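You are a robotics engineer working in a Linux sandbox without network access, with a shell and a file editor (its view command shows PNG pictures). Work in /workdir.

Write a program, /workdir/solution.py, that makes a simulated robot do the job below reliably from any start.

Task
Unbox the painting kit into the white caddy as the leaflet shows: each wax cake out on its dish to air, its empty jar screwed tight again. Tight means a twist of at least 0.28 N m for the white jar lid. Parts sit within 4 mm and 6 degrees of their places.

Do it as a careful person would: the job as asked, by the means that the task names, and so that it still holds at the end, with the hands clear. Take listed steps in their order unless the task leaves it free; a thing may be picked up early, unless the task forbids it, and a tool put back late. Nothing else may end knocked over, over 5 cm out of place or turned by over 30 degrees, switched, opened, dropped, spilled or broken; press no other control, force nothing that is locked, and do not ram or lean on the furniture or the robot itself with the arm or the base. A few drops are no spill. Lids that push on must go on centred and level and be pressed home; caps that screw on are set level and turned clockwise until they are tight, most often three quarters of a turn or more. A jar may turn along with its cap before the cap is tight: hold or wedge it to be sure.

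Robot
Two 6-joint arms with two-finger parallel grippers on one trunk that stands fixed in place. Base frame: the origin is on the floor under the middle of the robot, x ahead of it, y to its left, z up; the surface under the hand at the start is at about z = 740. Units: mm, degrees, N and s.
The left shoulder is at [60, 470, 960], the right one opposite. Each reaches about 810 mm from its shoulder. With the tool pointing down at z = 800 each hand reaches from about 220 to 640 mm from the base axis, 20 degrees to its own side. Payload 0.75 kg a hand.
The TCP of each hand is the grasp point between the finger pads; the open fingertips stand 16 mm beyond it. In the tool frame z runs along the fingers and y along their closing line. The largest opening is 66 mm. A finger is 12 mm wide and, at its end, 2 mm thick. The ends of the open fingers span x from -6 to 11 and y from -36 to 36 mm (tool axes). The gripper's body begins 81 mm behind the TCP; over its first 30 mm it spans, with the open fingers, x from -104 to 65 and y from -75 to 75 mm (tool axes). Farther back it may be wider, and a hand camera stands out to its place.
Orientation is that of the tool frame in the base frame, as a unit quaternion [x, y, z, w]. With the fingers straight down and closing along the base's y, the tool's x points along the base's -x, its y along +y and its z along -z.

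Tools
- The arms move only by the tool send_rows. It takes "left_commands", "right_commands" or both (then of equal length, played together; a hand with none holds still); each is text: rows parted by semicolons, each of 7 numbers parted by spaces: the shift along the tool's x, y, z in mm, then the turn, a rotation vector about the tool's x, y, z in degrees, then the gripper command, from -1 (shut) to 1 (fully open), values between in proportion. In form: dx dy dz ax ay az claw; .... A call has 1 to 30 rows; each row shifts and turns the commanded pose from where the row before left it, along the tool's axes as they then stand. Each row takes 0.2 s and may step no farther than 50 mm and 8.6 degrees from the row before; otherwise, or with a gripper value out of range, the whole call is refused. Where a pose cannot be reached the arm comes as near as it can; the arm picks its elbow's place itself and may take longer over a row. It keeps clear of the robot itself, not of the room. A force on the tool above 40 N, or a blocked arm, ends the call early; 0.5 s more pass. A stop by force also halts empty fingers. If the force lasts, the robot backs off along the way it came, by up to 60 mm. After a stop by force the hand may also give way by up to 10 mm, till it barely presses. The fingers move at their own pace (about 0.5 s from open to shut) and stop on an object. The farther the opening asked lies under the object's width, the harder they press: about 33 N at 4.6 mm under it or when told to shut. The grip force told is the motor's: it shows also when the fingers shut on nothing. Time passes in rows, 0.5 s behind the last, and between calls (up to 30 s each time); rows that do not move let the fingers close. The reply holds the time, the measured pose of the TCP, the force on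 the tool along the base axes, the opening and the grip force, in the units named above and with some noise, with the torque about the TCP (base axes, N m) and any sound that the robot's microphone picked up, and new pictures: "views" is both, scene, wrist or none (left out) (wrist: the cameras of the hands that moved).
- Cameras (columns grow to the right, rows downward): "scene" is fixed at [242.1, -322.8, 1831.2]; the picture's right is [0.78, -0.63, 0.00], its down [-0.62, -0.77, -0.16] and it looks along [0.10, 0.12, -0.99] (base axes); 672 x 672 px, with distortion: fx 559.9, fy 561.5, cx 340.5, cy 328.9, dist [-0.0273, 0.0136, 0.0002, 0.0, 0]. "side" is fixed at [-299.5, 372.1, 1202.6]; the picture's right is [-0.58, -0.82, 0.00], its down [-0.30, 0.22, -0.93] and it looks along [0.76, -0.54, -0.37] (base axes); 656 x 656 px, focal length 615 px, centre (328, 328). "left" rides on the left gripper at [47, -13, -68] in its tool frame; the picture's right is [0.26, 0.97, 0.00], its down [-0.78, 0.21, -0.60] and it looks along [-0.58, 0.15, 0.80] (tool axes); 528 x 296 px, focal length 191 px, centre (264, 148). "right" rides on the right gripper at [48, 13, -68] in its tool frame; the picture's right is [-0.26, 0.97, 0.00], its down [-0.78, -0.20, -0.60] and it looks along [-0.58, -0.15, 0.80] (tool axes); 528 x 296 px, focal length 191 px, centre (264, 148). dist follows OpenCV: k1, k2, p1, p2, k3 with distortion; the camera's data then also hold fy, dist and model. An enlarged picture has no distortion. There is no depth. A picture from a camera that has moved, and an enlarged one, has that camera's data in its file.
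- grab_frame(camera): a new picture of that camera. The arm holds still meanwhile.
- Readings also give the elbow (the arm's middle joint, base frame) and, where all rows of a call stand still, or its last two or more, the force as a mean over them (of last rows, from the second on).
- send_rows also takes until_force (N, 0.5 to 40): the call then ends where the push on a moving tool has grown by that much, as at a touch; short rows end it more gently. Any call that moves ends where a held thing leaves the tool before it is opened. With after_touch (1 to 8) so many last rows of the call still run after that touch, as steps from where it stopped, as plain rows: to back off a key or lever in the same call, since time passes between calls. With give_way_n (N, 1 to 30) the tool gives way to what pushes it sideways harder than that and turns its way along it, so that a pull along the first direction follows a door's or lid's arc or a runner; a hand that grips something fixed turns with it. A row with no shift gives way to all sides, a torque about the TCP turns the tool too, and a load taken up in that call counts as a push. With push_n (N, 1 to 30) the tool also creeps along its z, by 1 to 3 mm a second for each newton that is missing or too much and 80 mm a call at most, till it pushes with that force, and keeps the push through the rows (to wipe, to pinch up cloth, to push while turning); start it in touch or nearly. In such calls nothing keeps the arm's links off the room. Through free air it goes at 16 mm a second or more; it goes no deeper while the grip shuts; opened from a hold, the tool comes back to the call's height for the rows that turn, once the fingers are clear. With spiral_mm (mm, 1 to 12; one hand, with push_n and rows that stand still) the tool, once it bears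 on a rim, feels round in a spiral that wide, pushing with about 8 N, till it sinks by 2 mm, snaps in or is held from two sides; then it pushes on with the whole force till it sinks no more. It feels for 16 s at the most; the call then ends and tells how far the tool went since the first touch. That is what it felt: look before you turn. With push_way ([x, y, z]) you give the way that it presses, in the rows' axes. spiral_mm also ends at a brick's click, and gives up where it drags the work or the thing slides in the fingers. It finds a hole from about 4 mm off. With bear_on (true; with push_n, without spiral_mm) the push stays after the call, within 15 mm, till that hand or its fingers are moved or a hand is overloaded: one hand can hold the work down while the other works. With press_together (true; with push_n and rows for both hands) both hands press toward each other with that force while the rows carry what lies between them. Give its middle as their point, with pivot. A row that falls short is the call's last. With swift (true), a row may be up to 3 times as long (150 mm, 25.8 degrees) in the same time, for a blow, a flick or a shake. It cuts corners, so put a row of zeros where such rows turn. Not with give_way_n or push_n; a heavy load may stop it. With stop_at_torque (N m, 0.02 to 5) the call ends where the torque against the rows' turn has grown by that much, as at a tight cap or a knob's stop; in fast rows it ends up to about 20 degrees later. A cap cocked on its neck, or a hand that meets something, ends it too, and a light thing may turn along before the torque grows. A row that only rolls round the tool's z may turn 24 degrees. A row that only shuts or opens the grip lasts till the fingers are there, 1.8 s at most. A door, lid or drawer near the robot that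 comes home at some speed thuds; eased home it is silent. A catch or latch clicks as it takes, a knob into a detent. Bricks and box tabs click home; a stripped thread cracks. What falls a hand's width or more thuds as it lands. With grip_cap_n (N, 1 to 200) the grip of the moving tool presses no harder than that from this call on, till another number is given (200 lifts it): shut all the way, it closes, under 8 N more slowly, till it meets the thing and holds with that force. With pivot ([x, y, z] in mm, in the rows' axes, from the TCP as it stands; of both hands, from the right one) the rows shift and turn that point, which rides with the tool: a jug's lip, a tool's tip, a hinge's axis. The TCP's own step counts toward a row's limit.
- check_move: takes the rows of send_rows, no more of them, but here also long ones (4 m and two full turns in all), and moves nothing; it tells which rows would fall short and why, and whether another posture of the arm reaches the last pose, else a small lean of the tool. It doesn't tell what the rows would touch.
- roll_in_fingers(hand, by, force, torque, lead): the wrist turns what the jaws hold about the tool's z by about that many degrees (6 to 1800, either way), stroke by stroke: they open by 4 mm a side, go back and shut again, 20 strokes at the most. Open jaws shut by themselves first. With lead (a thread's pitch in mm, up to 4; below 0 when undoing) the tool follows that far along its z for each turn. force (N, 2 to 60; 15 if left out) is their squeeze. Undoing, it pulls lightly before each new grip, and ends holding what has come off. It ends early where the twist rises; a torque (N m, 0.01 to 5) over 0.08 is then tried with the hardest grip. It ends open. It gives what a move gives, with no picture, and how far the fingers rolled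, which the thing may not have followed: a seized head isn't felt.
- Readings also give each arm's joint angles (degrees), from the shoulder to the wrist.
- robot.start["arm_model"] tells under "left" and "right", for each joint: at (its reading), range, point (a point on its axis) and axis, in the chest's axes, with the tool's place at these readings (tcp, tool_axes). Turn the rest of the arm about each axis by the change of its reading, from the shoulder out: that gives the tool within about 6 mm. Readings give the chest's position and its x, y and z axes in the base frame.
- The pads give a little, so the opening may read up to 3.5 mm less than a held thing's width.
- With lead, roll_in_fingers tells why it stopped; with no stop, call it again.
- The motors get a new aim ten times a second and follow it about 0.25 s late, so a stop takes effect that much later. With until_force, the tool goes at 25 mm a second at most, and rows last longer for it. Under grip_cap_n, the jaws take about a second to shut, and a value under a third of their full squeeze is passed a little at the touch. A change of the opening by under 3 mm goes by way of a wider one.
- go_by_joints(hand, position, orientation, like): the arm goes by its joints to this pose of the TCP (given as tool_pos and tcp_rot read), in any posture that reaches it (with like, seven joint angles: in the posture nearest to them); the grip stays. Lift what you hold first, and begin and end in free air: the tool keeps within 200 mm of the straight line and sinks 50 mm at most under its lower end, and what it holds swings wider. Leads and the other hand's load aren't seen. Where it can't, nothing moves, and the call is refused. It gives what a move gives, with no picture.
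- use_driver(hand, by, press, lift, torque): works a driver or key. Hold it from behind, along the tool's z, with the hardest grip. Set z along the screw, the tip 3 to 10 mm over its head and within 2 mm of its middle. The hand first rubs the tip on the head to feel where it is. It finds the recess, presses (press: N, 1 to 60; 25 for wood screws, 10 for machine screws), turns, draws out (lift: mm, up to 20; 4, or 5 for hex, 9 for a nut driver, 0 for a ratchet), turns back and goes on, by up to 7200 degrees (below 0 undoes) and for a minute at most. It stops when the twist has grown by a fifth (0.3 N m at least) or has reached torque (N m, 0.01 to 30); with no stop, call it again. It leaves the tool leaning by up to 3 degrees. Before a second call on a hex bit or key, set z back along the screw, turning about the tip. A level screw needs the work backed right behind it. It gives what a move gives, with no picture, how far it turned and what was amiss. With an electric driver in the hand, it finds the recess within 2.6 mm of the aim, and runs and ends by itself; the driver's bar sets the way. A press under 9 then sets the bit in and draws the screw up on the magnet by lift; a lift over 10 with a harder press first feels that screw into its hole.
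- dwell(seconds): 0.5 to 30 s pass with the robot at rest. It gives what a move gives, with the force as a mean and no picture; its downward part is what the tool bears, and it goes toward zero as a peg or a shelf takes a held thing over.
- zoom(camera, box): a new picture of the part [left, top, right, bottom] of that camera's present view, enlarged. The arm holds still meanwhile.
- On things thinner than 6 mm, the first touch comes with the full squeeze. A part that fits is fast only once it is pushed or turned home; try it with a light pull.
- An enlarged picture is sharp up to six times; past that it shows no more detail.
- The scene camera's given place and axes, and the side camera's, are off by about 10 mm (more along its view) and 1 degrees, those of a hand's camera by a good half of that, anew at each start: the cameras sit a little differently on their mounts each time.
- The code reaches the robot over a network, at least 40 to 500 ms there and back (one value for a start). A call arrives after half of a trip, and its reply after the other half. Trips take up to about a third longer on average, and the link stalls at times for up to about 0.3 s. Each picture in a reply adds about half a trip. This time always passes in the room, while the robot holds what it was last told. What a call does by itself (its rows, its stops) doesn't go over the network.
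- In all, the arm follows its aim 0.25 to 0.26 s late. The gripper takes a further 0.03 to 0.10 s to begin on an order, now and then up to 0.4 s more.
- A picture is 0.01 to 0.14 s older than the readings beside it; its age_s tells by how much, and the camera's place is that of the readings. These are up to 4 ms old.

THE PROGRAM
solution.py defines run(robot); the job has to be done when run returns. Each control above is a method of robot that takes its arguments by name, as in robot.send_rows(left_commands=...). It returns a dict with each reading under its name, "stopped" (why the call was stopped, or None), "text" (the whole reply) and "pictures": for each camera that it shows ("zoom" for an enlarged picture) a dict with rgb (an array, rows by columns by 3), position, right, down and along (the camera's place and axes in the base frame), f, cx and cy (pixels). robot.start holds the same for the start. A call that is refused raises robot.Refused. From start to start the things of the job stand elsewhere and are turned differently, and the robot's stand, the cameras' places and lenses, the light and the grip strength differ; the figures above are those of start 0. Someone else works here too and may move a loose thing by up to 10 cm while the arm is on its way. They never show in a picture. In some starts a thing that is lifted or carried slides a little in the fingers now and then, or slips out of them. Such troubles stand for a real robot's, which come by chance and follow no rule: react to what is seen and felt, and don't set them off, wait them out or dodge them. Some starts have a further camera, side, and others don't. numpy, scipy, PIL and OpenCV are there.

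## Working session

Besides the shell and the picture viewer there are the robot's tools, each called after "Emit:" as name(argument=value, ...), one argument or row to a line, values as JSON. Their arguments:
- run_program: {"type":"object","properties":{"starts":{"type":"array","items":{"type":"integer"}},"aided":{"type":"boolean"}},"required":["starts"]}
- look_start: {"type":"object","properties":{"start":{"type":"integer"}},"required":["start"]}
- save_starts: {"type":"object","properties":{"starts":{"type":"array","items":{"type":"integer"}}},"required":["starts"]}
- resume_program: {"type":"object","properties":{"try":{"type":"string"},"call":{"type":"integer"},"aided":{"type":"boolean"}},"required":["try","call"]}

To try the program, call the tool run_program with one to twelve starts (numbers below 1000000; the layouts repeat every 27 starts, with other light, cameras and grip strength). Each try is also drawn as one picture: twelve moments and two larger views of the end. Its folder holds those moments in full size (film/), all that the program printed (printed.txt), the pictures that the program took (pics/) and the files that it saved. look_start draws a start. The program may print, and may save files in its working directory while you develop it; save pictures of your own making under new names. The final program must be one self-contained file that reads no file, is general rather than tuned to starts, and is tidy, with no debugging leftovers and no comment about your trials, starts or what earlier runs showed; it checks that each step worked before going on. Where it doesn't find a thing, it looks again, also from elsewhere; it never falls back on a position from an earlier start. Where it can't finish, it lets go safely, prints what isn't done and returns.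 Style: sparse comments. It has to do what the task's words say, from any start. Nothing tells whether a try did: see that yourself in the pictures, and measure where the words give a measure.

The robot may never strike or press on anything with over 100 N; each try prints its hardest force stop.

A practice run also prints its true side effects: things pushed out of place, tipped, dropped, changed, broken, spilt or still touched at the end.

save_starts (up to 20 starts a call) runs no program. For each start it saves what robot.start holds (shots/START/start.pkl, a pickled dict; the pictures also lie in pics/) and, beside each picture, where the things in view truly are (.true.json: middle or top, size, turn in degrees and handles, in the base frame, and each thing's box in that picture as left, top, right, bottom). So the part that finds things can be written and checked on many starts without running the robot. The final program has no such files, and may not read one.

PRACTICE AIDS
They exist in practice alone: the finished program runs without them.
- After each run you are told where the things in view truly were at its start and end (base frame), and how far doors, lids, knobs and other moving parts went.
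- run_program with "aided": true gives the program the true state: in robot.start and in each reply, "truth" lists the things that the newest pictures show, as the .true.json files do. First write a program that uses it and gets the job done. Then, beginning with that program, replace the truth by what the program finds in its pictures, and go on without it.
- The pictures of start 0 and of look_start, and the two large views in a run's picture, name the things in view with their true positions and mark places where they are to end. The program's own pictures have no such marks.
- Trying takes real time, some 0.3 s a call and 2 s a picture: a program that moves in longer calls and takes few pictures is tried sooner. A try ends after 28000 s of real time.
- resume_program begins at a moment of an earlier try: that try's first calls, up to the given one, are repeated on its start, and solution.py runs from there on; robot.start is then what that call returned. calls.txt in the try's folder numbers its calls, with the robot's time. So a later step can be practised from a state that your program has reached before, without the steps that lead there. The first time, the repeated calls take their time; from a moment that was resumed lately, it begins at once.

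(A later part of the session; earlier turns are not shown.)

```bash
cd /workdir && cat src/g_things.py src/h_detect.py
```

```text
# ---------------------------------------------------------------- the parts of the kit
# A part's frame starts in its middle, with z up as the part is to stand in the caddy.

BACKGROUND = vec(195, 188, 172)
BEADS = {"pink": vec(125, 45, 70), "blue": vec(40, 48, 80)}
SMOKE, STEEL = vec(135, 130, 118), vec(110, 110, 105)
PLASTIC_HUE = {"pink": (26.0, 15.0), "blue": (113.0, 20.0)}
TWEEZERS_SHAPE = ((-60, 2.1, 1.2), (-38, 4.1, 2.5), (-25, 5, 2.5), (10, 5, 2.2), (57, 4.5, 1.5))


def flanks(radii, low, high, eye, inner, outer, count):
    """The two outlines of a cone or cylinder that stands along z."""
    half = np.degrees(np.arccos(min(radii[0] / max(norm(eye[:2]), 1e-6), 1)))
    normals = [flat(heading(eye) + s * half) for s in (1, -1)]
    e = join([segment(n * radii[0] + Z * low, n * radii[1] + Z * high, n, inner, outer, count) for n in normals])
    return e if half > 20 else e[:0]


def rounded(e, eye, radius):
    """Moves points from a square edge to where it shows once it is rounded."""
    graze = unit(np.cross(e.t, eye - e.p))
    graze *= np.sign((graze * e.n).sum(1, keepdims=True))
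    e.p = e.p + radius * (np.where(e.tag[:, None] == CREASE, e.n, graze) - np.sqrt(2) * e.n)
    return e


def rim(radius, z, way, eye, inner, outer, count, bevel=0.4, crease=False):
    """What shows of the edge round a cylinder's top (way 1) or bottom (way -1)."""
    e = circle(Z * z, radius, inner, outer, count)
    flank, face = (unit(eye - e.p) * e.n).sum(1) > 0.1, (eye[2] - z) * way > 0
    e.n = unit(e.n + way * Z)
    e.step[flank & face], e.tag[flank & face] = 0, CREASE
    return rounded(e[(flank != face) | (flank & face & crease)], eye, bevel)


def rough(e):
    e.tag[:] = ROUGH
    return e


def filling(radius, heights):
    return np.array([flat(a) * radius + Z * z for z in heights for a in (0, 90, 180, 270)])


class Grip:
    """The tool's pose on a part: leaning by tilt, its fingertips so far beyond a point that lies between them."""

    def __init__(self, point, tilt, beyond, width, cost=0.0, turn=0.0):
        R = about_z(turn) @ about_y(tilt) @ DOWN
        self.pose, self.width, self.cost, self.tilt = Pose(point - R @ (PAD_X, 0, TIP - beyond), R), width, cost, abs(tilt)


def either_way(*tilts):
    return sorted({s * t for t in tilts for s in (1, -1)}, key=abs)


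def down_to(drop, tilt):
    """How far leaning fingertips reach when their lower corner is to be so far under a point."""
    return (drop - 5 * abs(np.sin(np.radians(tilt)))) / np.cos(np.radians(tilt))


class Thing:
    period, yaw, squeeze, fall = 0.0, 0.0, 20, 0.3
    leans, props, lying = (0.0,), (), ()
    hue, tolerance, least = 0.0, 15.0, 0.17

    def __init__(self, colour=None):
        self.colour, self.name = colour, " ".join(filter(None, (colour, self.noun)))
        self.pose, self.level, self.placed, self.surprises = None, True, False, 0

    def tint(self, red, blue, light, shade):
        """How much each pixel looks like this part, if shadows may darken it by shade."""
        off = np.abs(wrap(np.degrees(np.arctan2(blue + 0.03, red)) - self.hue))
        return np.clip(2 - off / self.tolerance, 0, 1) * np.clip(np.hypot(red, blue + 0.03) / self.least * 2 - 1, 0, 1)

    def body(self, pose=None):
        return self.solids.moved(pose or self.pose)

    def goals(self, site):
        return [site.poses["caddy"] * Pose(mouth + Z * (self.half - self.sink), about_z(self.yaw)) for mouth in self.mouths]

    def stances(self):
        """Orientations in which it can rest, each with whether that is on a level surface."""
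        for lean in self.leans + self.props:
            span = self.period if lean % 180 == 0 else 360.0
            sweep = np.radians(span) * self.solids.half.max() * (abs(np.sin(np.radians(lean))) if lean % 180 else 1)
            for turn in np.linspace(0, span, int(max(sweep, 2 * span / 360 * self.half * np.pi * (lean == 90)) / 4.2) + 1, endpoint=False):
                yield about_z(turn) @ about_y(lean), lean in self.leans

    def depth(self, R):
        """How far its lowest point lies under its middle."""
        s, down = self.solids, -R[2]
        reach = np.abs(down @ s.axes) * s.half
        reach[s.is_round, :2] = (np.hypot(*reach[s.is_round, :2].T) / 2)[:, None]
        return float((s.centre @ down + reach.sum(1)).max())


class Cake(Thing):
    noun, half, sink, play, squeeze, fall = "wax cake", 5.0, 4.0, 1.5, 5, 2.4
    grips = [Grip(Z * 2.5, t, down_to(4.8, t), 29, (t / 22) ** 2) for t in (0, 12, -12, 24, -24, 34)]
    solids, core = cylinder(14.5, -5, 5), np.vstack([filling(12, (2,)), filling(9, (0,)) @ about_z(45)])

    def __init__(self, colour):
        super().__init__(colour)
        self.hue, self.mouths = {"pink": 5.0, "blue": 137.0}[colour], [DISH[colour]]

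    def outline(self, eye):
        c = WAX[self.colour]
        up = np.sign(eye[2])
        return join([flanks((14.5, 14.5), -4, 4, eye, c, HUE, 2), rim(14.5, 5 * up, up, eye, c, HUE, 36, 1.0, True),
                     rough(rim(14.4, -5 * up, -up, eye, 0.6 * c, BACKGROUND, 28, 1.0))])


class Jar(Thing):
    noun, half, sink, play, mouths = "jar", 15.5, 8.0, 0.7, WELLS
    grips = [Grip(Z * 9.5, t, 7, 43, (t / 30) ** 2) for t in either_way(0, 12, 24, 32, 40, 46, 52, 58)]
    grips += [Grip(Z * 9.5, t, 7, 43, 6) for t in either_way(70, 82, 94, 106, 118)]
    grips += [Grip(Z * -7, t, 6, 38, 8) for t in either_way(132, 144)]
    leans, props, lying = (0.0, 82.5, 180.0), (20.0,), (82.5,)
    tight = False
    solids, core = cylinder(21.5, 3.5, 15.5) + cylinder(19, -15.5, 3.5), np.vstack([filling(14, (13,)), filling(6, (11,))])

    def tint(self, red, blue, light, shade):
        return np.clip(2 - np.hypot(red - 0.01, blue + 0.05) / 0.11, 0, 1) * np.clip((light + shade - 4.2) / 0.3, 0, 1)

    def outline(self, eye):
        lid = join([flanks((21.3, 21.3), 4, 15, eye, WHITE, None, 3), rim(21.5, 15.5, 1, eye, WHITE, None, 44, crease=True),
                    rim(21.3, 3.5, -1, eye, WHITE, None, 36, crease=True)])
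        glass = flanks((19, 19), -15, 3, eye, SMOKE, BACKGROUND, 5) + rim(19.3, -15.5, -1, eye, SMOKE, BACKGROUND, 32)
        return lid + rough(glass)[~cylinder(25, 3.5, 15.5).hides(glass.p, eye, 0)]


class Tray(Thing):
    noun, half, sink, play, mouths, period, yaw = "lilac tray", 8.0, 5.0, 0.8, BEDS, 180.0, 90.0
    grips = [Grip(vec(x, 0, 4), t, down_to(5.5, t), 48, (t / 30) ** 2 + (x / 14) ** 2) for t in (0, 15, -15, 30, -30) for x in (0, 20, -20)]
    grips += [Grip(vec(0, y, 4), t, down_to(5.5, t), 2.4, 8 + (t / 30) ** 2) for t in (0, 25, -25) for y in (22.8, -22.8)]
    hue, tolerance, least = 58.0, 14.0, 0.15
    solids, core = open_box(44, 24, 2.4, -8, -4, 8), np.mgrid[-36:37:18, -15:16:15, 0:1].reshape(3, -1).T

    def tint(self, red, blue, light, shade):
        return super().tint(red, blue, light, shade) * np.clip((light + shade - 4.3) / 0.3, 0, 1)

    def outline(self, eye):
        parts = []
        for out, along, reach, half in sides((44, 24)):
            def line(inset, z, n, inner, outer, tag=0, gap=4.0):
                middle, ends = out * (reach - inset) + Z * z, along * (half - 2)
                return segment(middle - ends, middle + ends, unit(n), inner, outer, int(2 * half / gap), tag)

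            if unit(eye - out * reach) @ out > 0.15:
                parts += [rounded(line(0, 8, out + Z, LILAC, 0.75 * LILAC, CREASE), eye, 0.6),
                          rounded(line(0, -8, out - Z, 0.6 * LILAC, BACKGROUND, ROUGH), eye, 2.0)]
            else:
                parts += [rounded(line(0, 8, out + Z, LILAC, HUE), eye, 0.6), line(1.8, 7.8, out + Z, 0.65 * LILAC, LILAC, gap=8.0)]
        return join(parts)


class Tube(Thing):
    noun, half, sink, play = "tube", 27.0, 25.0, 0.8
    grips = [Grip(Z * 20, t, 7, 25, (t / 35) ** 2) for t in either_way(0, 12, 24, 32, 40, 46, 52, 60)]
    grips += [Grip(Z * 0, t, 6, 24, 6) for t in either_way(70, 82, 94, 106, 118, 130)]
    grips += [Grip(Z * -16, t, 7, 24, 8) for t in either_way(132, 144)]
    leans, props, lying = (0.0, 90.0, 180.0), (72.0, 102.0), (90.0,)
    solids, core = cylinder(12.5, -27, 27), np.vstack([filling(9, (24, 21)), filling(5, (22,)), filling(4, (-8,))])

    def __init__(self, colour):
        super().__init__(colour)
        (self.hue, self.tolerance), self.mouths = PLASTIC_HUE[colour], [TUBE_HOLE[colour]]

    def outline(self, eye):
        c, b = PLASTIC[self.colour], BEADS[self.colour]
        cap = join([flanks((12.4, 12.4), 16, 27, eye, c, HUE, 4), rim(12.5, 27, 1, eye, c, HUE, 32, 0.8, True),
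                    rim(12.3, 16.4, -1, eye, c, None, 20)[:None if eye[2] > 16 else 0]])
        beads = flanks((11, 11), -25, 12, eye, b, BACKGROUND, 9) + rim(11, -25.5, -1, eye, b, BACKGROUND, 16)
        return cap + rough(beads)[~cylinder(14.5, 16, 27).hides(beads.p, eye, 0)]


class Pen(Thing):
    noun, half, sink, play = "pen", 60.0, 44.0, 1.5
    grips = [Grip(Z * 12, t, 7, 10, (t < 0) * 4 + ((abs(t) - 45) / 14) ** 2) for t in either_way(45, 52, 60, 68)]
    grips += [Grip(Z * 6, t, down_to(4, 90 - abs(t)), 10, 8) for t in either_way(60, 68, 80, 92, 104, 116)]
    leans = (90.0,)
    solids = cylinder(6.4, -46, -7.5) + cylinder(5.5, -7.5, 60) + cylinder(3, -53, -46) + cylinder(1.2, -60, -53)
    core = filling(1.5, (-48, 0, 14, 28, 42, 54))

    def __init__(self, colour):
        super().__init__(colour)
        (self.hue, self.tolerance), self.mouths = PLASTIC_HUE[colour], [PEN_HOLE[colour]]

    def outline(self, eye):
        c = PLASTIC[self.colour]
        e = join([flanks((4.8, 4.8), -6, 58, eye, c, HUE, 16), flanks((1.8, 5), -53, -46, eye, c, HUE, 3),
                  flanks((6.1, 6.1), -42, -10, eye, WHITE, None, 7), rim(4.7, 59.6, 1, eye, c, HUE, 14, 1.0),
                  rim(6.1, -45, -1, eye, WHITE, None, 16)[:None if eye[2] > 0 else 0]])
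        for z, way in ((-7.2, -1), (-44.3, 1)):
            joint = circle(Z * z, 5.1, c, WHITE, 14)
            joint = joint[(unit(eye - joint.p) * joint.n).sum(1) > 0.45]
            joint.n[:] = way * Z
            e = e + joint
        return e


class Tweezers(Thing):
    noun, half, sink, play, mouths, period = "tweezers", 60.0, 44.0, 0.9, [SLOT], 180.0
    grips = [Grip(Z * 8, t, 7, 10, (t < 0) * 4 + ((abs(t) - 45) / 14) ** 2) for t in either_way(45, 52, 60, 68)]
    grips += [Grip(Z * -5, t, down_to(2, 90 - abs(t)), 10, 8) for t in either_way(60, 68, 80, 92, 104, 116)]
    leans = (90.0,)
    solids = box((-2.5, 2.5), (-5, 5), (-38, 60)) + box((-2, 2), (-3.2, 3.2), (-60, -38))
    core = filling(1.0, (-32, -15, 0, 15, 30, 45, 55))

    def tint(self, red, blue, light, shade):
        return np.clip(2 - np.hypot(red - 0.01, blue + 0.05) / 0.08, 0, 1) * np.clip((5.15 - light) / 0.15, 0, 1)

    def outline(self, eye):
        face, parts = np.sign(eye[0]), []
        for s in (1, -1):
            for (z0, y0, x0), (z1, y1, x1), count in zip(TWEEZERS_SHAPE, TWEEZERS_SHAPE[1:], (6, 3, 8, 10)):
                side = -face if s * eye[1] > 5 else face
                parts.append(segment((side * x0, s * y0, z0), (side * x1, s * y1, z1), s * Y, STEEL, None, count))
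        end = -face if eye[2] > 60 else face
        return join(parts + [segment((face * 2.5, -4, -38), (face * 2.5, 4, -38), -Z, STEEL, WHITE, 8),
                             segment((1.5 * end, -2.5, 60), (1.5 * end, 2.5, 60), Z, STEEL, None, 4)])


# ---------------------------------------------------------------- finding the parts in a picture

ZONE = np.mgrid[-225:226:2.5, -480:481:2.5, BOARD:BOARD + 1].reshape(3, -1).T


def without_spin(thing, R, cov):
    if not thing.period:
        keep = np.eye(3) - np.outer(R[:, 2], R[:, 2])
        cov[3:, 3:] = keep @ cov[3:, 3:] @ keep + 1e-3 * np.eye(3)
    return cov


def spread_of(thing, R, shift, height, lean, turn):
    """Covariance of a nudge of a part's pose."""
    return without_spin(thing, R, np.diag(vec(shift, shift, height, lean, lean, turn) ** 2))


def over_ring(view, colour, points):
    """Which points are seen against one of the caddy's rings of this colour."""
    eye, points = view.caddy.inv()(view.pose.p), view.caddy.inv()(points)
    over = np.zeros(len(points), bool)
    for centre, radius in [(p, r) for c, p, r in RINGS if c == colour]:
        behind = eye + (points - eye) * ((centre[2] - eye[2]) / np.minimum(points[:, 2:] - eye[2], -1e-3))
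        over |= np.abs(np.linalg.norm(behind - centre, axis=1) - radius - 2.6) < 2.0 + 1.5 / view.scale(view.caddy(centre))
    return over


class Sighting:
    """A part's pose as fitted to a view, from a start and a prior; quality is near 1 for a perfect match."""

    def __init__(self, thing, view, around, start, cov, reach, level=False, prior=None):
        prior = prior or start
        scale = view.scale(start.p)
        first = float(np.clip(reach * scale, 3, 16))
        pose, around = start, around.near(start.p, thing.half + 110)
        for reaches in ((first, 0.7 * first + 0.6, 0.4 * first + 1), (0.25 * first + 1.5, 2)):
            e = thing.outline(pose.inv()(view.pose.p))
            sight = ~around.hides(pose(e.p), view.pose.p, 1.2) & ~over_ring(view, thing.colour, pose(e.p))
            fit = fit_edges(lambda x: [(view, e.moved(prior.nudged(x)), None, sight)], pose.minus(prior), cov, reaches, np.zeros(6))
            pose = prior.nudged(fit.x)
        core = pose(thing.core)
        uv = view.project(core)
        shown = view.open_at(uv) & ~around.hides(core, view.pose.p, 1.2)
        self.tint = view.sample(uv, view.tint(thing))[shown].mean() if shown.any() else 0.0
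        self.shown = fit.seen.mean()
        weight = np.where(fit.tags == ROUGH, 0.35, 1.0)
        self.share = weight @ fit.found / (weight @ (0.1 + 0.9 * fit.seen) + 1.5)
        self.quality = self.share * min(0.2 + 1.3 * self.tint, 1.0)
        self.evidence = weight @ (1.3 * fit.found - 0.3 * fit.seen)
        self.pose, self.cov, self.level = pose, fit.cov, level


class Finder:
    """Looks for parts in one view, round a point of interest."""

    def __init__(self, view, site, point):
        self.view, self.around, self.floors = view, site.solids(), site.solids()
        self.rack, known_edges = RACK_TOP.moved(site.poses["right carton"]), site.edges(view)
        blur = max(1.2 * view.scale(point), 1.0)
        level = np.log(cv2.GaussianBlur(view.img, (0, 0), blur) + 10)
        self.slopes = [cv2.Sobel(level, -1, dx, 1 - dx) * np.float32(blur * 0.31) for dx in (1, 0)]
        self.mask = (view.hidden > 0.5).astype(np.uint8)
        for a, b in zip(*(view.project(known_edges.p + s * known_edges.t).round().astype(int).tolist() for s in (-3.5, 3.5))):
            cv2.line(self.mask, a, b, 1, int(2 * blur) + 1)
        self.sharp = np.sqrt(sum((s ** 2).sum(2) for s in self.slopes)) > 0.14

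    def add(self, thing):
        """Takes a part as found, so that its outline is not mistaken for another."""
        body = thing.body()
        self.around = self.around + body
        if isinstance(thing, Tray):
            self.floors, body = self.floors + body[:int(thing.level)], body[1:]
        for k in range(len(body.half)):
            hull = cv2.convexHull(self.view.project(body[k:k + 1].skin(8)).round().clip(-5000, 5000).astype(np.int32))
            cv2.fillConvexPoly(self.mask, hull, 1)
            cv2.polylines(self.mask, [hull], True, 1, 5)

    def resting(self, thing, xy, R):
        points = np.c_[np.atleast_2d(xy)[:, :2], np.zeros(len(np.atleast_2d(xy)))]
        points[:, 2] = (self.floors + self.rack[:int(thing.half > 50)]).top(points, 4) + thing.depth(R)
        return points

    def candidates(self, thing, places, count):
        """The resting poses at these places whose outlines match best."""
        view, tint, found = self.view, self.view.tint(thing), []
        size = int(40 * view.scale(places.mean(0))) + 1
        busy = cv2.blur((self.sharp & (self.mask == 0)).astype(np.float32), (size, size))
        near = cv2.dilate(tint * (1 - self.mask), np.ones((size // 2 + 1,) * 2))
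        uv = view.project(self.resting(thing, places, next(thing.stances())[0]))
        places = places[view.inside(uv) & (view.sample(uv, near) > 0.7) & (view.sample(uv, busy) > 0.05)]
        cells = places[:, :2] // (0.1 * (view.pose.p[2] - BOARD) + 15)
        for cell in np.unique(cells, axis=0):
            floor = self.resting(thing, places[(cells == cell).all(1)], np.eye(3)) - Z * thing.half
            for R, level in thing.stances():
                points = floor + Z * thing.depth(R)
                colour = view.sample(view.project(points[:, None] + thing.core @ R.T), tint).mean(1)
                points, colour = points[colour > 0.45], colour[colour > 0.45]
                if len(points):
                    score = self.outline_match(thing, points, R) * np.minimum(colour + 0.2, 1)
                    found += [(score[k], Pose(points[k], R), level) for k in np.argsort(-score)[:2] if score[k] > 0.2]
        best = []
        for _, pose, level in sorted(found, key=lambda f: -f[0]):
            rivals = [b for b, _ in best if norm(b.p - pose.p) < 25]
            if len(rivals) < 3 and all(angle(b.R[:, 2], pose.R[:, 2]) > 15 or norm(b.p - pose.p) > 8 for b in rivals):
                best.append((pose, level))
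                if len(best) == count:
                    break
        return best

    def outline_match(self, thing, points, R):
        view, middle = self.view, Pose(points.mean(0), R)
        e = thing.outline(middle.inv()(view.pose.p))[::2]
        _, t, n = image_normals(view, e.moved(middle))
        uv = view.project(points[:, None] + e.p @ R.T)
        gx, gy = (view.sample(uv, s) for s in self.slopes)
        step, sideways = (gx * d[:, :1] + gy * d[:, 1:] for d in (n, t))
        size = np.linalg.norm(e.step, axis=1)
        strength = np.where(size > 0, (step * unit(e.step)).sum(2), np.linalg.norm(step, axis=2)) - 0.7 * np.linalg.norm(sideways, axis=2)
        match = np.clip(strength / np.maximum(0.45 * size, 0.2), 0, 1)
        return np.where(view.sample(uv, self.mask) > 0, 0.25, match).mean(1)

    def sight(self, thing, pose, level, reach=4.0):
        """The best fit near a resting pose: level if that will do, else leaning."""
        view, around = self.view, self.around
        first = Sighting(thing, view, around, pose, spread_of(thing, pose.R, 6, 0.3, 0.3, 10), reach, level)
        if level and not 0.2 < first.quality < 0.8:
            return first
        starts = [first.pose] + [first.pose.nudged(np.r_[0, 0, 4, 17 * flat(a)]) for a in range(0, 360, 60) if level and thing.leans[0] == 0]
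        loose = max((Sighting(thing, view, around, s, spread_of(thing, s.R, 8, 5, 12, 12), reach) for s in starts), key=lambda s: s.quality)
        loose.quality -= 0.1
        return self.seat(thing, loose) if not level or loose.quality > first.quality + 0.05 else first

    def seat(self, thing, sighting):
        """Slides a leaning part along the line of sight till it rests on something."""
        ray, skin = unit(sighting.pose.p - self.view.pose.p), sighting.pose(thing.solids.skin(6))
        around, slides = self.around.near(sighting.pose.p, thing.half + 60), np.arange(-12, 12.1, 0.5)
        doubt = np.sqrt(ray @ sighting.cov[:3, :3] @ ray)
        gaps = vec(*[around.distance(skin + s * ray).min() for s in slides])
        sighting.pose = sighting.pose.shifted(ray * slides[((slides / doubt) ** 2 + np.minimum((gaps / 1.5) ** 2, 9)).argmin()])
        return sighting

    def is_propped(self, thing, pose):
        """Whether a leaning part touches something on the side that would fall."""
        skin = pose(thing.solids.skin(4))
        low = unit((skin[skin[:, 2].argmin()] - pose.p) * (1, 1, 0))
        return self.around.distance(skin[(skin - pose.p) @ low < 2]).min(initial=NEVER) < 2.0

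    def find(self, thing, places, count=4):
        """Sightings of a part at distinct places, the best first."""
        best, found, skin = [], [self.sight(thing, *c) for c in self.candidates(thing, places, count)], thing.solids.skin(4)
        for s in found:
            s.quality -= min(0.8 * (self.around.distance(s.pose(skin)) < -1.1).mean(), 0.25)
        for s in sorted(found, key=lambda s: -s.quality):
            if all(norm(s.pose.p - b.pose.p) > 25 for b in best):
                best.append(s)
        return best

    def search(self, thing):
        """As find, over the whole table; long parts are first looked for on their rack."""
        found = self.find(thing, ZONE[self.rack.top(ZONE) > 0], 6) if thing.half > 50 else []
        return found if found and found[0].quality > 0.6 else self.find(thing, ZONE, 10)
```

```bash
cd /workdir && cat src/j_survey.py src/c_model.py exp/dbg.py exp/full.py; cat tmp/s.sh build.sh
```

```text
# ---------------------------------------------------------------- keeping track of where everything is

FOREIGN_CELL = 4.0


def misplacement(thing, pose, goal):
    """How far a part is from a goal: sideways, in height, and in angle."""
    turn = abs(wrap(heading(goal.R.T @ pose.R[:, 0]), thing.period)) if thing.period else 0.0
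    at = Z * (thing.sink - thing.half)
    return vec(norm((pose(at) - goal(at))[:2]), abs(pose.p[2] - goal.p[2]), max(angle(pose.R[:, 2], Z), turn))


class Inventory:
    def __init__(self, rig):
        self.rig, self.overhead = rig, Overhead(rig)
        self.things = [Cake("pink"), Cake("blue"), Jar(), Jar(), Tray(), Tray(), Tube("pink"), Tube("blue"),
                       Pen("pink"), Pen("blue"), Tweezers()]
        self.planner = Planner(rig, self.things)

    def note(self, thing, sighting):
        thing.pose, thing.level = sighting.pose, sighting.level

    def is_home(self, thing):
        at_goal = any((misplacement(thing, thing.pose, goal) < (3, 2.5, 4)).all() for goal in thing.goals(self.rig.site))
        return at_goal and (not isinstance(thing, Jar) or thing.tight)

    def shows_caddy(self, view, share):
        edges = self.rig.site.edges(view, ["caddy"], 4)
        weight, seen = match_edges(view, edges, 1.5)[2:] if len(edges) else (np.zeros(0), np.zeros(0))
        return (weight > 0.3).sum() > max(share * seen.sum(), 25)

    def caddy_stands(self, view):
        """Whether the caddy is still where it is believed to be, by a hand's view or else from above."""
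        return self.shows_caddy(view, 0.65) or self.shows_caddy(self.overhead.close_up(self.rig.site.poses["caddy"](DECK * Z), 170), 0.28)

    def look(self, arm):
        """A view of the hand's camera, placed by the fixtures."""
        bodies = [t.body(arm.pose * arm.hold if t is arm.load else None) for t in self.things if t.pose is not None]
        self.rig.site.clutter = sum(bodies, Solids())
        return arm.look()

    def finder(self, view, point, *without):
        finder = Finder(view, self.rig.site, point)
        for thing in self.things:
            if thing.pose is not None and thing not in without and norm(thing.pose.p - point) < norm(view.pose.p - point) + 100:
                finder.add(thing)
        return finder

    def recheck(self, thing, view, doubt=1.5):
        """Fits a part where it is believed to be."""
        slack = (doubt, 0.5, 0.5, 1.5 * doubt) if thing.level else (1.5 * doubt, 2.5, 5, 4)
        cov = spread_of(thing, thing.pose.R, *slack)
        sighting = Sighting(thing, view, self.planner.obstacles(thing), thing.pose, cov, 2 * doubt, thing.level)
        if thing.sink > 20 and self.is_home(thing) and (sighting.quality > 0.45 or (sighting.shown < 0.3 and sighting.tint > 0.7)):
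            sighting.quality = max(sighting.quality, 0.8)
        return sighting

    def seek(self, thing, view, reach):
        """The best fit of a part within reach of where it is believed to be."""
        best = self.recheck(thing, view)
        if best.quality > 0.75 and thing.level:
            return best
        finder, axis = self.finder(view, thing.pose.p, thing), thing.pose.R[:, 2]
        best.quality -= 0.1 * (not thing.level)
        lean = min(thing.leans, key=lambda a: abs(a - angle(axis, Z)))
        R = swing(axis, about_z(heading(axis)) @ about_y(lean) @ Z) @ thing.pose.R
        found = [best, finder.sight(thing, Pose(finder.resting(thing, thing.pose.p, R)[0], R), True, 6)]
        if not thing.level:
            found.append(finder.sight(thing, thing.pose, False, 6))
        if max(s.quality for s in found) < 0.65:
            found += finder.find(thing, ZONE[np.linalg.norm((ZONE - thing.pose.p)[:, :2], axis=1) < reach], 6)
        return max(found, key=lambda s: s.quality + 0.03 * (s is best) - 0.25 * (not s.level and not finder.is_propped(thing, s.pose)))

    def review_neighbours(self, thing, view):
        for other in self.things:
            if other is not thing and other.pose is not None and not other.placed and norm(other.pose.p - thing.pose.p) < 90:
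                sighting = self.seek(other, view, 15)
                if sighting.quality > 0.6 and sighting.shown > 0.6:
                    self.note(other, sighting)

    def track_fixtures(self, view):
        site = self.rig.site
        for name in ("caddy", "left carton", "right carton"):
            pose = site.poses[name]
            e = site.edges(view, [name]).moved(pose.inv())

            def fit_from(start, reaches):
                return fit_edges(lambda x: [(view, e.moved(pose * planar(*x)), None, True)], start, vec(30, 30, 8), reaches)

            fit = max((fit_from(np.zeros(3), r) for r in ((3, 2, 2), (14, 8, 4, 2, 2))), key=lambda f: f.count)
            if fit.share < 0.6:
                starts = np.mgrid[-96:97:16, -96:97:16, 0:1].reshape(3, -1).T
                fit = fit_from(max((fit_from(s, (16, 6)) for s in starts), key=lambda f: f.count).x, (16, 12, 8, 4, 2, 2))
            if fit.share > 0.5 and norm(fit.x * (1, 1, 3)) > 0.8:
                site.poses[name] = pose * planar(*fit.x)
                for thing in self.things:
                    if thing.placed and name == "caddy":
                        thing.pose = site.poses[name] * pose.inv() * thing.pose

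    def survey(self):
        """Finds every part in the view from above; both arms are to be parked."""
        view = self.overhead.mosaic()
        if self.planner.foreign is None:
            self.overhead.refine(view)
        self.track_fixtures(view)
        view.caddy, unclear = self.rig.site.poses["caddy"], {}
        things = [t for t in self.things if all(t is not arm.load for arm in self.rig.arms.values())]
        for thing in things:
            if thing.pose is not None:
                sighting = self.recheck(thing, view)
                if sighting.quality < 0.5 and sighting.shown > 0.3 or norm(sighting.pose.p - thing.pose.p) > 3:
                    if thing.placed and thing.sink > 20:
                        unclear[thing] = thing.pose
                    thing.pose = None
        lost_jars = [t for t in things if isinstance(t, Jar) and t.pose is None]
        for jar in lost_jars:
            jar.tight = all(j.tight for j in lost_jars)
        for thing in things:
            for goal in self.planner.free_goals(thing) if thing.pose is None else ():
                sighting = Sighting(thing, view, self.planner.obstacles(), goal, spread_of(thing, goal.R, 1, 1, 1, 1), 2, True)
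                if sighting.quality > 0.6:
                    self.note(thing, sighting)
        finder = self.finder(view, DECK * Z)
        for kind in (Tray, Pen, Tube, Cake, Tweezers, Jar):
            found = {}
            for thing in things:
                if isinstance(thing, kind) and thing.pose is None:
                    if thing.name not in found:
                        found[thing.name] = finder.search(thing)
                    if found[thing.name] and found[thing.name][0].quality > 0.55:
                        self.note(thing, found[thing.name].pop(0))
                        finder.add(thing)
        for thing in things:
            if thing.pose is None or (thing in unclear and norm((thing.pose.p - unclear[thing].p)[:2]) < 12):
                thing.pose, thing.level = unclear.get(thing), True
            thing.placed = thing.pose is not None and self.is_home(thing)
        self.planner.foreign = self.foreign_map(view, finder.around)

    def foreign_map(self, view, known):
        """For each spot round the board, how deep it lies within things that are neither the table nor the kit."""
        grid = np.mgrid[-FIELD[0]:FIELD[0]:FOREIGN_CELL, -FIELD[1]:FIELD[1]:FOREIGN_CELL, TABLE:TABLE + 1].transpose(1, 2, 3, 0)[:, :, 0]
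        uv = view.project(grid)
        light = np.log(cv2.GaussianBlur(view.img.mean(2), (0, 0), 1.2) + 10)
        sharp = cv2.blur((np.hypot(*np.gradient(light)) > 0.022).astype(np.float32), (9, 9))
        odd = (view.sample(uv, sharp) > 0.2) & (grid[..., 0] > -200) & (view.sample(uv, cv2.blur(view.hidden, (25, 25))) == 0)
        odd[odd] = ~known[known.half[:, 2] < 65].hides(grid[odd] + 3 * Z, view.pose.p, -9)
        labels = ndimage.label(ndimage.binary_dilation(odd, iterations=2))[0]
        odd &= np.bincount(labels.ravel())[labels] > 150
        return FOREIGN_CELL * (ndimage.distance_transform_edt(ndimage.distance_transform_edt(~odd) < 16) - 16)


# ---------------------------------------------------------------- the caddy, the board and the cartons
# The work frame starts under the caddy's middle, with x toward its tall rail and the base frame's heights.

TABLE, BOARD, FLOOR, RIM, DECK, RAIL, RACK = 740.0, 749.0, 753.0, 769.0, 765.0, 801.0, 771.0
COLOUR_SIDE = {"pink": 1.0, "blue": -1.0}
DISH = {c: vec(-61, 36 * s, DECK) for c, s in COLOUR_SIDE.items()}
TUBE_HOLE = {c: vec(65, 105 * s, RAIL) for c, s in COLOUR_SIDE.items()}
PEN_HOLE = {c: vec(65, 52 * s, RAIL) for c, s in COLOUR_SIDE.items()}
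WELLS = [vec(-61, 105 * s, DECK) for s in (1, -1)]
BEDS = [vec(-1, 62 * s, DECK) for s in (1, -1)]
SLOT = vec(65, 0, RAIL)
CARTON_HALF, BOARD_HALF = (138.0, 108.0), (160.0, 400.0)
RINGS = [(c, place[c], r) for c in COLOUR_SIDE for place, r in ((DISH, 17.0), (TUBE_HOLE, 13.4), (PEN_HOLE, 6.9))]


def sides(half):
    return (X, Y, half[0], half[1]), (-X, Y, half[0], half[1]), (Y, X, half[1], half[0]), (-Y, X, half[1], half[0])


def caddy_edges():
    parts = [rectangle(SLOT, 3.25, 5.75, BLACK, WHITE, 1.5), rectangle(vec(67.5, 0, RAIL), 22.5, 135, WHITE, None, 6)]
    for colour, centre, r in RINGS:
        count = int(2 * r) + 16
        parts += [circle(centre + 0.3 * Z, r + 4.3, RING[colour], WHITE, count),
                  circle(centre + 0.3 * Z, r + 0.9, WHITE, RING[colour], count, FINE)]
    for s, well, bed in zip((1, -1), WELLS, BEDS):
        parts += [circle(well, 19.85, SHADE, WHITE, 36), rectangle(bed, 25.2, 45.2, SHADE, WHITE, 5),
                  segment((-90, 135 * s, DECK), (45, 135 * s, DECK), s * Y, WHITE, None, 22)]
    return join(parts + [segment((-90, -135, DECK), (-90, 135, DECK), -X, WHITE, None, 44)])


def carton_edges(eye):
    parts = []
    for out, along, reach, half in sides(CARTON_HALF):
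        for face, inset, foot, colour in ((out, 0.0, (0.0, 750.6), WOOD), (-out, 3.1, (4.8, FLOOR), CREAM)):
            p = out * (reach - inset - 1.4 * (face @ out)) + Z * (RIM - 1.3)
            k = unit(np.cross(along, eye - p))
            p = p + 1.4 * k * np.sign(k @ face)
            low = out * (reach - foot[0]) + Z * foot[1]
            if (eye - low) @ face > 0:
                p = low
            parts.append(segment(p - along * (half - 14), p + along * (half - 14), face, PURPLE, colour, 22))
    return join(parts)


def board_edges(eye):
    parts = []
    for out, along, reach, half in sides(BOARD_HALF):
        p = out * reach + Z * (BOARD - 0.9)
        e = segment(p - along * half, p + along * half, out, WOOD, GREEN, int(half / 8))
        parts.append(e if (eye - p) @ out < 0 else e[:0])
    return join(parts)


CADDY_EDGES = caddy_edges()
CARTON_SOLIDS = open_box(*CARTON_HALF, 3, BOARD, FLOOR, RIM)
RACK_SOLIDS = sum((box((x, x + 7), (-77, 77), (FLOOR, RACK)) for x in (-67, 8)), Solids())
RACK_SOLIDS += sum((box((x, x + 7), (y - 2.5, y + 2.5), (RACK, 778)) for x in (-67, 8) for y in (-66, -44, 44, 66)), Solids())
RACK_TOP = box((-67, 15), (-77, 77), (FLOOR, RACK))
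FIXTURES = {
    "caddy": (Pose(), lambda eye: CADDY_EDGES, box((-90, 90), (-135, 135), (BOARD, DECK)) + box((45, 90), (-135, 135), (BOARD, RAIL))),
    "board": (Pose((-25, 0, 0)), board_edges, box((-160, 160), (-400, 400), (TABLE, BOARD)) + box((-235, 900), (-900, 900), (600, TABLE))),
    "left carton": (Pose((-25, 282, 0)), carton_edges, CARTON_SOLIDS),
    "right carton": (Pose((-25, -282, 0)), carton_edges, CARTON_SOLIDS + RACK_SOLIDS)}


class Site:
    """Where the fixtures stand in the work frame."""

    def __init__(self):
        self.poses = {name: entry[0] for name, entry in FIXTURES.items()}
        self.clutter = Solids()

    def solids(self):
        return sum((FIXTURES[name][2].moved(pose) for name, pose in self.poses.items()), Solids())

    def edges(self, view, names=FIXTURES, margin=-40):
        """The fixtures' edges that the view should show."""
        eye = view.pose.p
        e = join([FIXTURES[n][1](self.poses[n].inv()(eye)).moved(self.poses[n]) for n in names])
        e = e[view.inside(view.project(e.p), margin) & ((e.p - eye) @ view.pose.R[:, 2] > 25)]
        e = e[(e.tag != FINE) | (view.f / np.linalg.norm(e.p - eye, axis=1) > 2.2)]
        return e[~(self.solids() + self.clutter).hides(e.p, eye, 1.4)]

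    def marks(self):
        """Points on the coloured rings and on the cartons' walls, by colour."""
        marks = {c: self.poses["caddy"](np.vstack([circle(p, r + 2.6, WHITE, None, 16).p for k, p, r in RINGS if k == c]))
                 for c in COLOUR_SIDE}
        wall = rectangle(Z * 762, 136, 106, WHITE, None, 16).p
        return dict(marks, purple=np.vstack([self.poses[side + " carton"](wall) for side in SIDE]))

    def fit_camera(self, view, spread, reaches=(6, 4, 2.5, 2), start=np.zeros(6)):
        """Fits a nudge of the view's pose to the fixtures."""
        base = view.pose
        view.pose = base.nudged(start)
        e, view.pose = self.edges(view), base
        if len(e) < 10:
            return None
        return fit_edges(lambda x: [(view, e, base.nudged(x), True)], start, spread, reaches, np.zeros(6))

    def search_camera(self, view, spread, turn):
        """As fit_camera, for a view whose pose may be off by several degrees."""
        maps = {k: np.sqrt(cv2.GaussianBlur(m.astype(np.float32), (0, 0), 0.014 * view.f)) for k, m in mark_maps(view.img).items()}
        grid = np.linspace(-turn, turn, 2 * int(turn / 1.6) + 3)
        turns = np.stack(np.meshgrid(grid, grid, grid), -1).reshape(-1, 3)
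        Rs = Rotation.from_rotvec(np.radians(turns)).as_matrix() @ view.pose.R
        score = np.zeros(len(turns))
        for name, points in self.marks().items():
            d = (points - view.pose.p) @ Rs
            uv = d[..., :2] / np.maximum(d[..., 2:], 1e-3) * view.f + view.c
            score += (view.sample(uv, maps[name]) * view.inside(uv)).sum(1)
        fits = []
        for _ in range(6):
            best = turns[score.argmax()]
            score[np.linalg.norm(turns - best, axis=1) < 3] = -1
            fits.append(self.fit_camera(view, spread, (10, 9, 7, 5, 4, 3, 2, 2), np.r_[0, 0, 0, best]))
        return max((f for f in fits if f), key=lambda f: f.count, default=None)

    def colour_gain(self, views):
        """The factors that give the cartons' floors their known colour."""
        grid = np.mgrid[-115:116:10, -85:86:10, FLOOR:FLOOR + 1].reshape(3, -1).T
        points = np.vstack([self.poses[side + " carton"](grid) for side in SIDE])
        seen = np.vstack([v.sample(v.project(points))[v.open_at(v.project(points))] for v in views])
        seen = seen[seen.sum(1) > np.percentile(seen.sum(1), 45)] if len(seen) > 40 else CREAM[None]
        return CREAM / np.median(seen, 0)


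def chroma(img):
    level = np.log(cv2.GaussianBlur(img, (0, 0), 0.7) + 12)
    return level[..., 0] - level[..., 1], level[..., 2] - level[..., 1], level.mean(2)


def mark_maps(img):
    red, blue, light = chroma(img)
    red, blue = red - np.median(red) + 0.05, blue - np.median(blue) - 0.08
    return {"pink": np.clip((np.minimum(red - 0.12, blue + 0.02)) / 0.1, 0, 1) * (light > 4.6) * (blue < red),
            "blue": np.clip((blue - red - 0.3) / 0.2, 0, 1) * (blue > 0.1),
            "purple": np.clip(np.minimum(blue - 0.05, red - 0.08) / 0.1, 0, 1) * (light < 4.8)}


def find_layout(view, cell=4.0):
    """A rough pose of the work frame in the base frame from an overhead view, and how well it matches."""
    def features(img):
        red, blue, light = chroma(img.astype(np.float32))
        return np.dstack([2 * red, blue, 0.25 * np.maximum(light, np.median(light) - 0.3)])

    x, y = np.mgrid[-210:161:cell, -424:425:cell]
    pattern = np.tile(GREEN, x.shape + (1,))
    pattern[(np.abs(x + 25) < BOARD_HALF[0]) & (np.abs(y) < BOARD_HALF[1])] = WOOD
    pattern[(np.abs(x) < 90) & (np.abs(y) < 135)] = WHITE
    for rim, colour in ((1, PURPLE), (-6, CREAM)):
        pattern[(np.abs(x + 25) < CARTON_HALF[0] + rim) & (np.abs(np.abs(y) - 282) < CARTON_HALF[1] + rim)] = colour
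    pattern, best = features(pattern), (-1, None)
    grid = np.mgrid[-460:461:cell, -800:801:cell, 0:1].transpose(1, 2, 3, 0)[:, :, 0]
    for turn in np.arange(-45, 46, 1.5):
        frame = planar(470, 0, turn)
        match = cv2.matchTemplate(features(view.sample(view.project(frame(grid) + Z * 760))), pattern, cv2.TM_CCOEFF_NORMED)
        _, score, _, (j, i) = cv2.minMaxLoc(match)
        if score > best[0]:
            best = score, frame * Pose(grid[i, j] - (x[0, 0], y[0, 0], 0))
    return best[::-1]

import pickle, time, traceback
np.set_printoptions(suppress=True,linewidth=200,precision=2)
LOG=[]; KEEP={}; OUT=open('out.txt','w'); T0=time.time(); G={}
def say(*a): print(*a,file=OUT,flush=True)
_call=Rig.call
def call(self,control,**k):
    r=_call(self,control,**k)
    LOG.append(dict(c=control,k=k,r=dict(r),aim={n:a.aim.copy() for n,a in self.arms.items()},q={n:a.q.copy() for n,a in self.arms.items()},pose={n:(a.pose.p,a.pose.R) for n,a in self.arms.items()}))
    if control=='zoom' and k['camera']=='scene': LOG[-1]['r'].pop('pictures')
    if 'time' in r: self.time=r['time']
    if r.get('truth'): self.truth=r['truth']
    if control in ('send_rows','go_by_joints','roll_in_fingers') and extra(r): say('   !',len(LOG),control,extra(r))
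    return r
Rig.call=call; Rig.time=0; Rig.truth=None
KNOWN=('stops so far','time','left_','right_','chest','left joints','right joints','taken')
def extra(r): return [t for t in r['text'].split('\n') if t.strip() and not t.startswith(KNOWN)]
def st(a,tag):
    say(tag,'t',a.rig.time,'p',a.pose.p,'lead',a.aim-a.q,'F',a.force,a.torque,'w',a.width)
def save():
    pickle.dump(LOG,open('log.pkl','wb')); pickle.dump(KEEP,open('keep.pkl','wb')); say('real',time.time()-T0)
def hook(cls,name):
    def deco(f):
        old=getattr(cls,name)
        setattr(cls,name,lambda self,*a,**k: f(old,self,*a,**k))
    return deco
def true_of(rig,thing,pose):
    if not rig.truth or 'C' not in G: return None
    key={'jar':'wax jar','lilac tray':'tray','wax cake':'cake'}.get(thing.noun,thing.noun)
    c=[t for t in rig.truth if key in t['name'] and 'lid' not in t['name'] and (not thing.colour or thing.colour in t['name'])]
    if not c: return None
    t=min(c,key=lambda t:norm(np.array(t['centre'])-G['C']-pose.p))
    return np.array(t['centre'])-G['C']+pose.R[:,2]*1.5*(thing.noun=='jar'),t['tilt'],t['yaw']
def vs(rig,thing,pose):
    t=true_of(rig,thing,pose); s=f"{pose.p} tilt {angle(pose.R[:,2],Z):.1f}"
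    return s if t is None else s+f" err {pose.p-t[0]} true tilt {t[1]} yaw {t[2]}"
def pp(p): return p and (p.p,p.R)
@hook(Arm,'look')
def _(old,self,*a,**k):
    b=self.pose; v=old(self,*a,**k); LOG[-1].update(cam=pp(v.pose),tool=pp(v.tool),width=self.width,fixed=v.fixed,gain=self.gain,arm=self.name)
    if 'job' in G: LOG[-1].update(things=[(pp(t.pose),t.level) for t in G['job'].stock.things],site={n:pp(p) for n,p in self.rig.site.poses.items()},hold=pp(self.hold),load=self.load and G['job'].stock.things.index(self.load))
    say('  look',len(LOG),self.name,'' if v.fixed else 'NOT FIXED',self.pose.minus(b),'F',self.force); return v
@hook(Arm,'settle')
def _(old,self,target,*a,**k):
    n=len(LOG); m=target.minus(self.pose); e=old(self,target,*a,**k); say('  settle',m[:3],'->',target.minus(self.pose),round(e,1),'in',len(LOG)-n,'F',self.force); return e
@hook(Arm,'grip')
def _(old,self,*a,**k):
    r=old(self,*a,**k); say('  grip',len(LOG),a,self.width,r[self.name+'_grip_force'],'F',self.force); return r
@hook(Inventory,'survey')
def _(old,self):
    m=self.overhead.mosaic
    def mosaic(*a,**k):
        v=m(*a,**k); G['v']=v; return v
    self.overhead.mosaic=mosaic; old(self); del self.overhead.mosaic; v=G['v']
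    n=len([k for k in KEEP if k.startswith('survey')])
    KEEP[f'survey{n}']=dict(img=cv2.imencode('.jpg',np.clip(v.img,0,255).astype(np.uint8),[1,97])[1],hidden=np.packbits(v.hidden>0),f=v.f,c=v.c,pose=pp(v.pose),things=[(pp(t.pose),t.level) for t in self.things],foreign=self.planner.foreign,truth=self.rig.truth,call=len(LOG))
    if 'C' not in G:
        c=self.overhead.base_frame().inv().p; G['C']=np.round((c-[20,-5,0])/50)*50*[1,1,0]+[20,-5,0]
    say('SURVEY',len(LOG),'t',self.rig.time,'C',G['C'],[(n,p.p) for n,p in self.rig.site.poses.items() if p is not FIXTURES[n][0]])
    for t in self.things: say('    ',t.name,t.pose and vs(self.rig,t,t.pose),'placed'*t.placed)
@hook(Inventory,'seek')
def _(old,self,thing,view,reach):
    s=old(self,thing,view,reach); LOG[-1].setdefault('sights',[]).append((self.things.index(thing),pp(s.pose)))
    say('  seek',thing.name,f'q {s.quality:.2f} shown {s.shown:.2f} tint {s.tint:.2f}',vs(self.rig,thing,s.pose),'' if s.level else 'LEANS'); return s
@hook(Handler,'check_hold')
def _(old,self,arm,*a):
    h=arm.hold; v=old(self,arm,*a); s=self.last_hold; LOG[-1].setdefault('sights',[]).append((self.stock.things.index(arm.load),pp(s.pose)))
    say('  hold',f'q {s.quality:.2f} shown {s.shown:.2f}','d',arm.hold.minus(h),'w',arm.width,vs(self.rig,arm.load,arm.pose*arm.hold)); return v
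def ttilt(T): return f"{angle(T.R[:,2],-Z)*np.sign(T.R[2,0]):.0f}"
@hook(Handler,'transfer')
def _(old,self,m):
    say('TRANSFER',len(LOG),'t',self.rig.time,'real',int(time.time()-T0),m.thing.name,m.arm.name,ttilt(m.pick.tool),ttilt(m.drop.tool),m.thing.pose.p,'->',m.goal.p,'final'*m.final,f'{m.pick.cost:.0f}+{m.drop.cost:.0f}','q',m.pick.q.round(),m.drop.q.round())
    old(self,m); say('  =>','placed' if m.thing.placed else 'down',misplacement(m.thing,m.thing.pose,m.goal))
@hook(Arm,'ease_in')
def _(old,self,target,point,*a):
    n=len(LOG); r=old(self,target,point,*a)
    say('  ease',r,a,' '.join('(%.1f %.1f %.1f F%.0f)'%(*(Pose(*e['pose'][self.name])(point)-target(point)),e['r'].get(self.name+'_ft_force',[0,0,0])[2]) for e in LOG[n-1:]))
    return r
@hook(Handler,'report')
def _(old,self,t): say('TROUBLE',len(LOG),type(t).__name__,t)
@hook(Job,'__init__')
def _(old,self,robot): old(self,robot); G['job']=self
def guarded(f):
    def run(robot):
        try: f(robot)
        except BaseException: say('CRASH',traceback.format_exc()[-600:]); print('CRASH')
        finally: save()
    return run
@hook(Screwing,'strain')
def _(old,self):
    n=len(LOG); r=old(self); k=self.turner.name; h=self.holder.name; z=self.turner.told.R[:,2]
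    say('  strain',r,'w',self.turner.width,[(round(e['q'][k][5].item(),1),round(-(np.array(e['r'][k+'_ft_torque'])@z).item(),2),round((np.array(e['r'][h+'_ft_torque'])@z).item(),2)) for e in LOG[n-1:] if k+'_ft_torque' in e['r'] and h+'_ft_torque' in e['r']]); return r
@hook(Screwing,'roll')
def _(old,self,*a,**k):
    r=old(self,*a,**k); say('  roll',len(LOG),np.round(a[:2],1),r,'q5',self.turner.q[5].round(1),'tw',round(self.twist(),2),'w',self.turner.width,'rel',((self.holder.pose*self.holder.hold).inv()*self.turner.pose)(AXIS_POINT),'F',self.turner.force); return r
@hook(Screwing,'gap')
def _(old,self):
    r=old(self); say('  gap',len(LOG),round(r,1),self.turner.force,self.holder.force); return r
@hook(Screwing,'cake_inside')
def _(old,self,view):
    self.view=view; r=old(self,view); uv=self.view.project((self.holder.pose*self.holder.hold)(np.mgrid[-9:10:3,-9:10:3,-8:-7].reshape(3,-1).T))
    say('  inside',r and r.name,[round(float(self.view.sample(uv,self.view.tint(t)).mean()),2) for t in self.stock.things[:2]],self.view.sample(uv).mean(0),'q',self.holder.q.round(),self.turner.q.round()); return r

@hook(Screwing,'engage')
def _(old,self,seat):
    n=len(LOG); old(self,seat); k=self.turner.name; h=self.holder.name
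    say('  engage',' '.join('(%.1f %.1f %.1f)'%tuple(((Pose(*e['pose'][h])*seat).inv()*Pose(*e['pose'][k]))(AXIS_POINT+Z*12)-AXIS_POINT-Z*12) for e in LOG[n-1:]))
@hook(Arm,'feel_in')
def _(old,self,way):
    t=self.rig.time; b=self.pose; old(self,way); say('  FELT',round(self.rig.time-t),self.pose.minus(b),self.force)
_run=run
@guarded
def run(robot):
    _run(robot)
    job=G['job']; say('END',job.rig.time,len(LOG),[t.name for t in job.stock.things if not t.placed])
#!/bin/bash
# s.sh RUNPREFIX: short digest of each try
for d in /workdir/runs/$1*; do echo "== $(basename $d) $(tail -1 $d/printed.txt | cut -c1-100)"; grep -h "^TROUBLE\|^   !\|CRASH\|Error\|^END\|FELT\|ease False\|=> down\|NOT FIXED" $d/out.txt | grep -v "\['stops so far: [0-9]*'\]\|went since" | sed 's/; the commanded pose.*//; s/NOT FIXED.*/NOT FIXED/' | cut -c1-${2:-110}; done
#!/bin/bash
# build.sh [extra files]: solution.py = src/[a-y]_*.py + extras (default src/z_main.py)
cd /workdir; cat src/[a-y]_*.py ${@:-src/z_main.py} > solution.py
```

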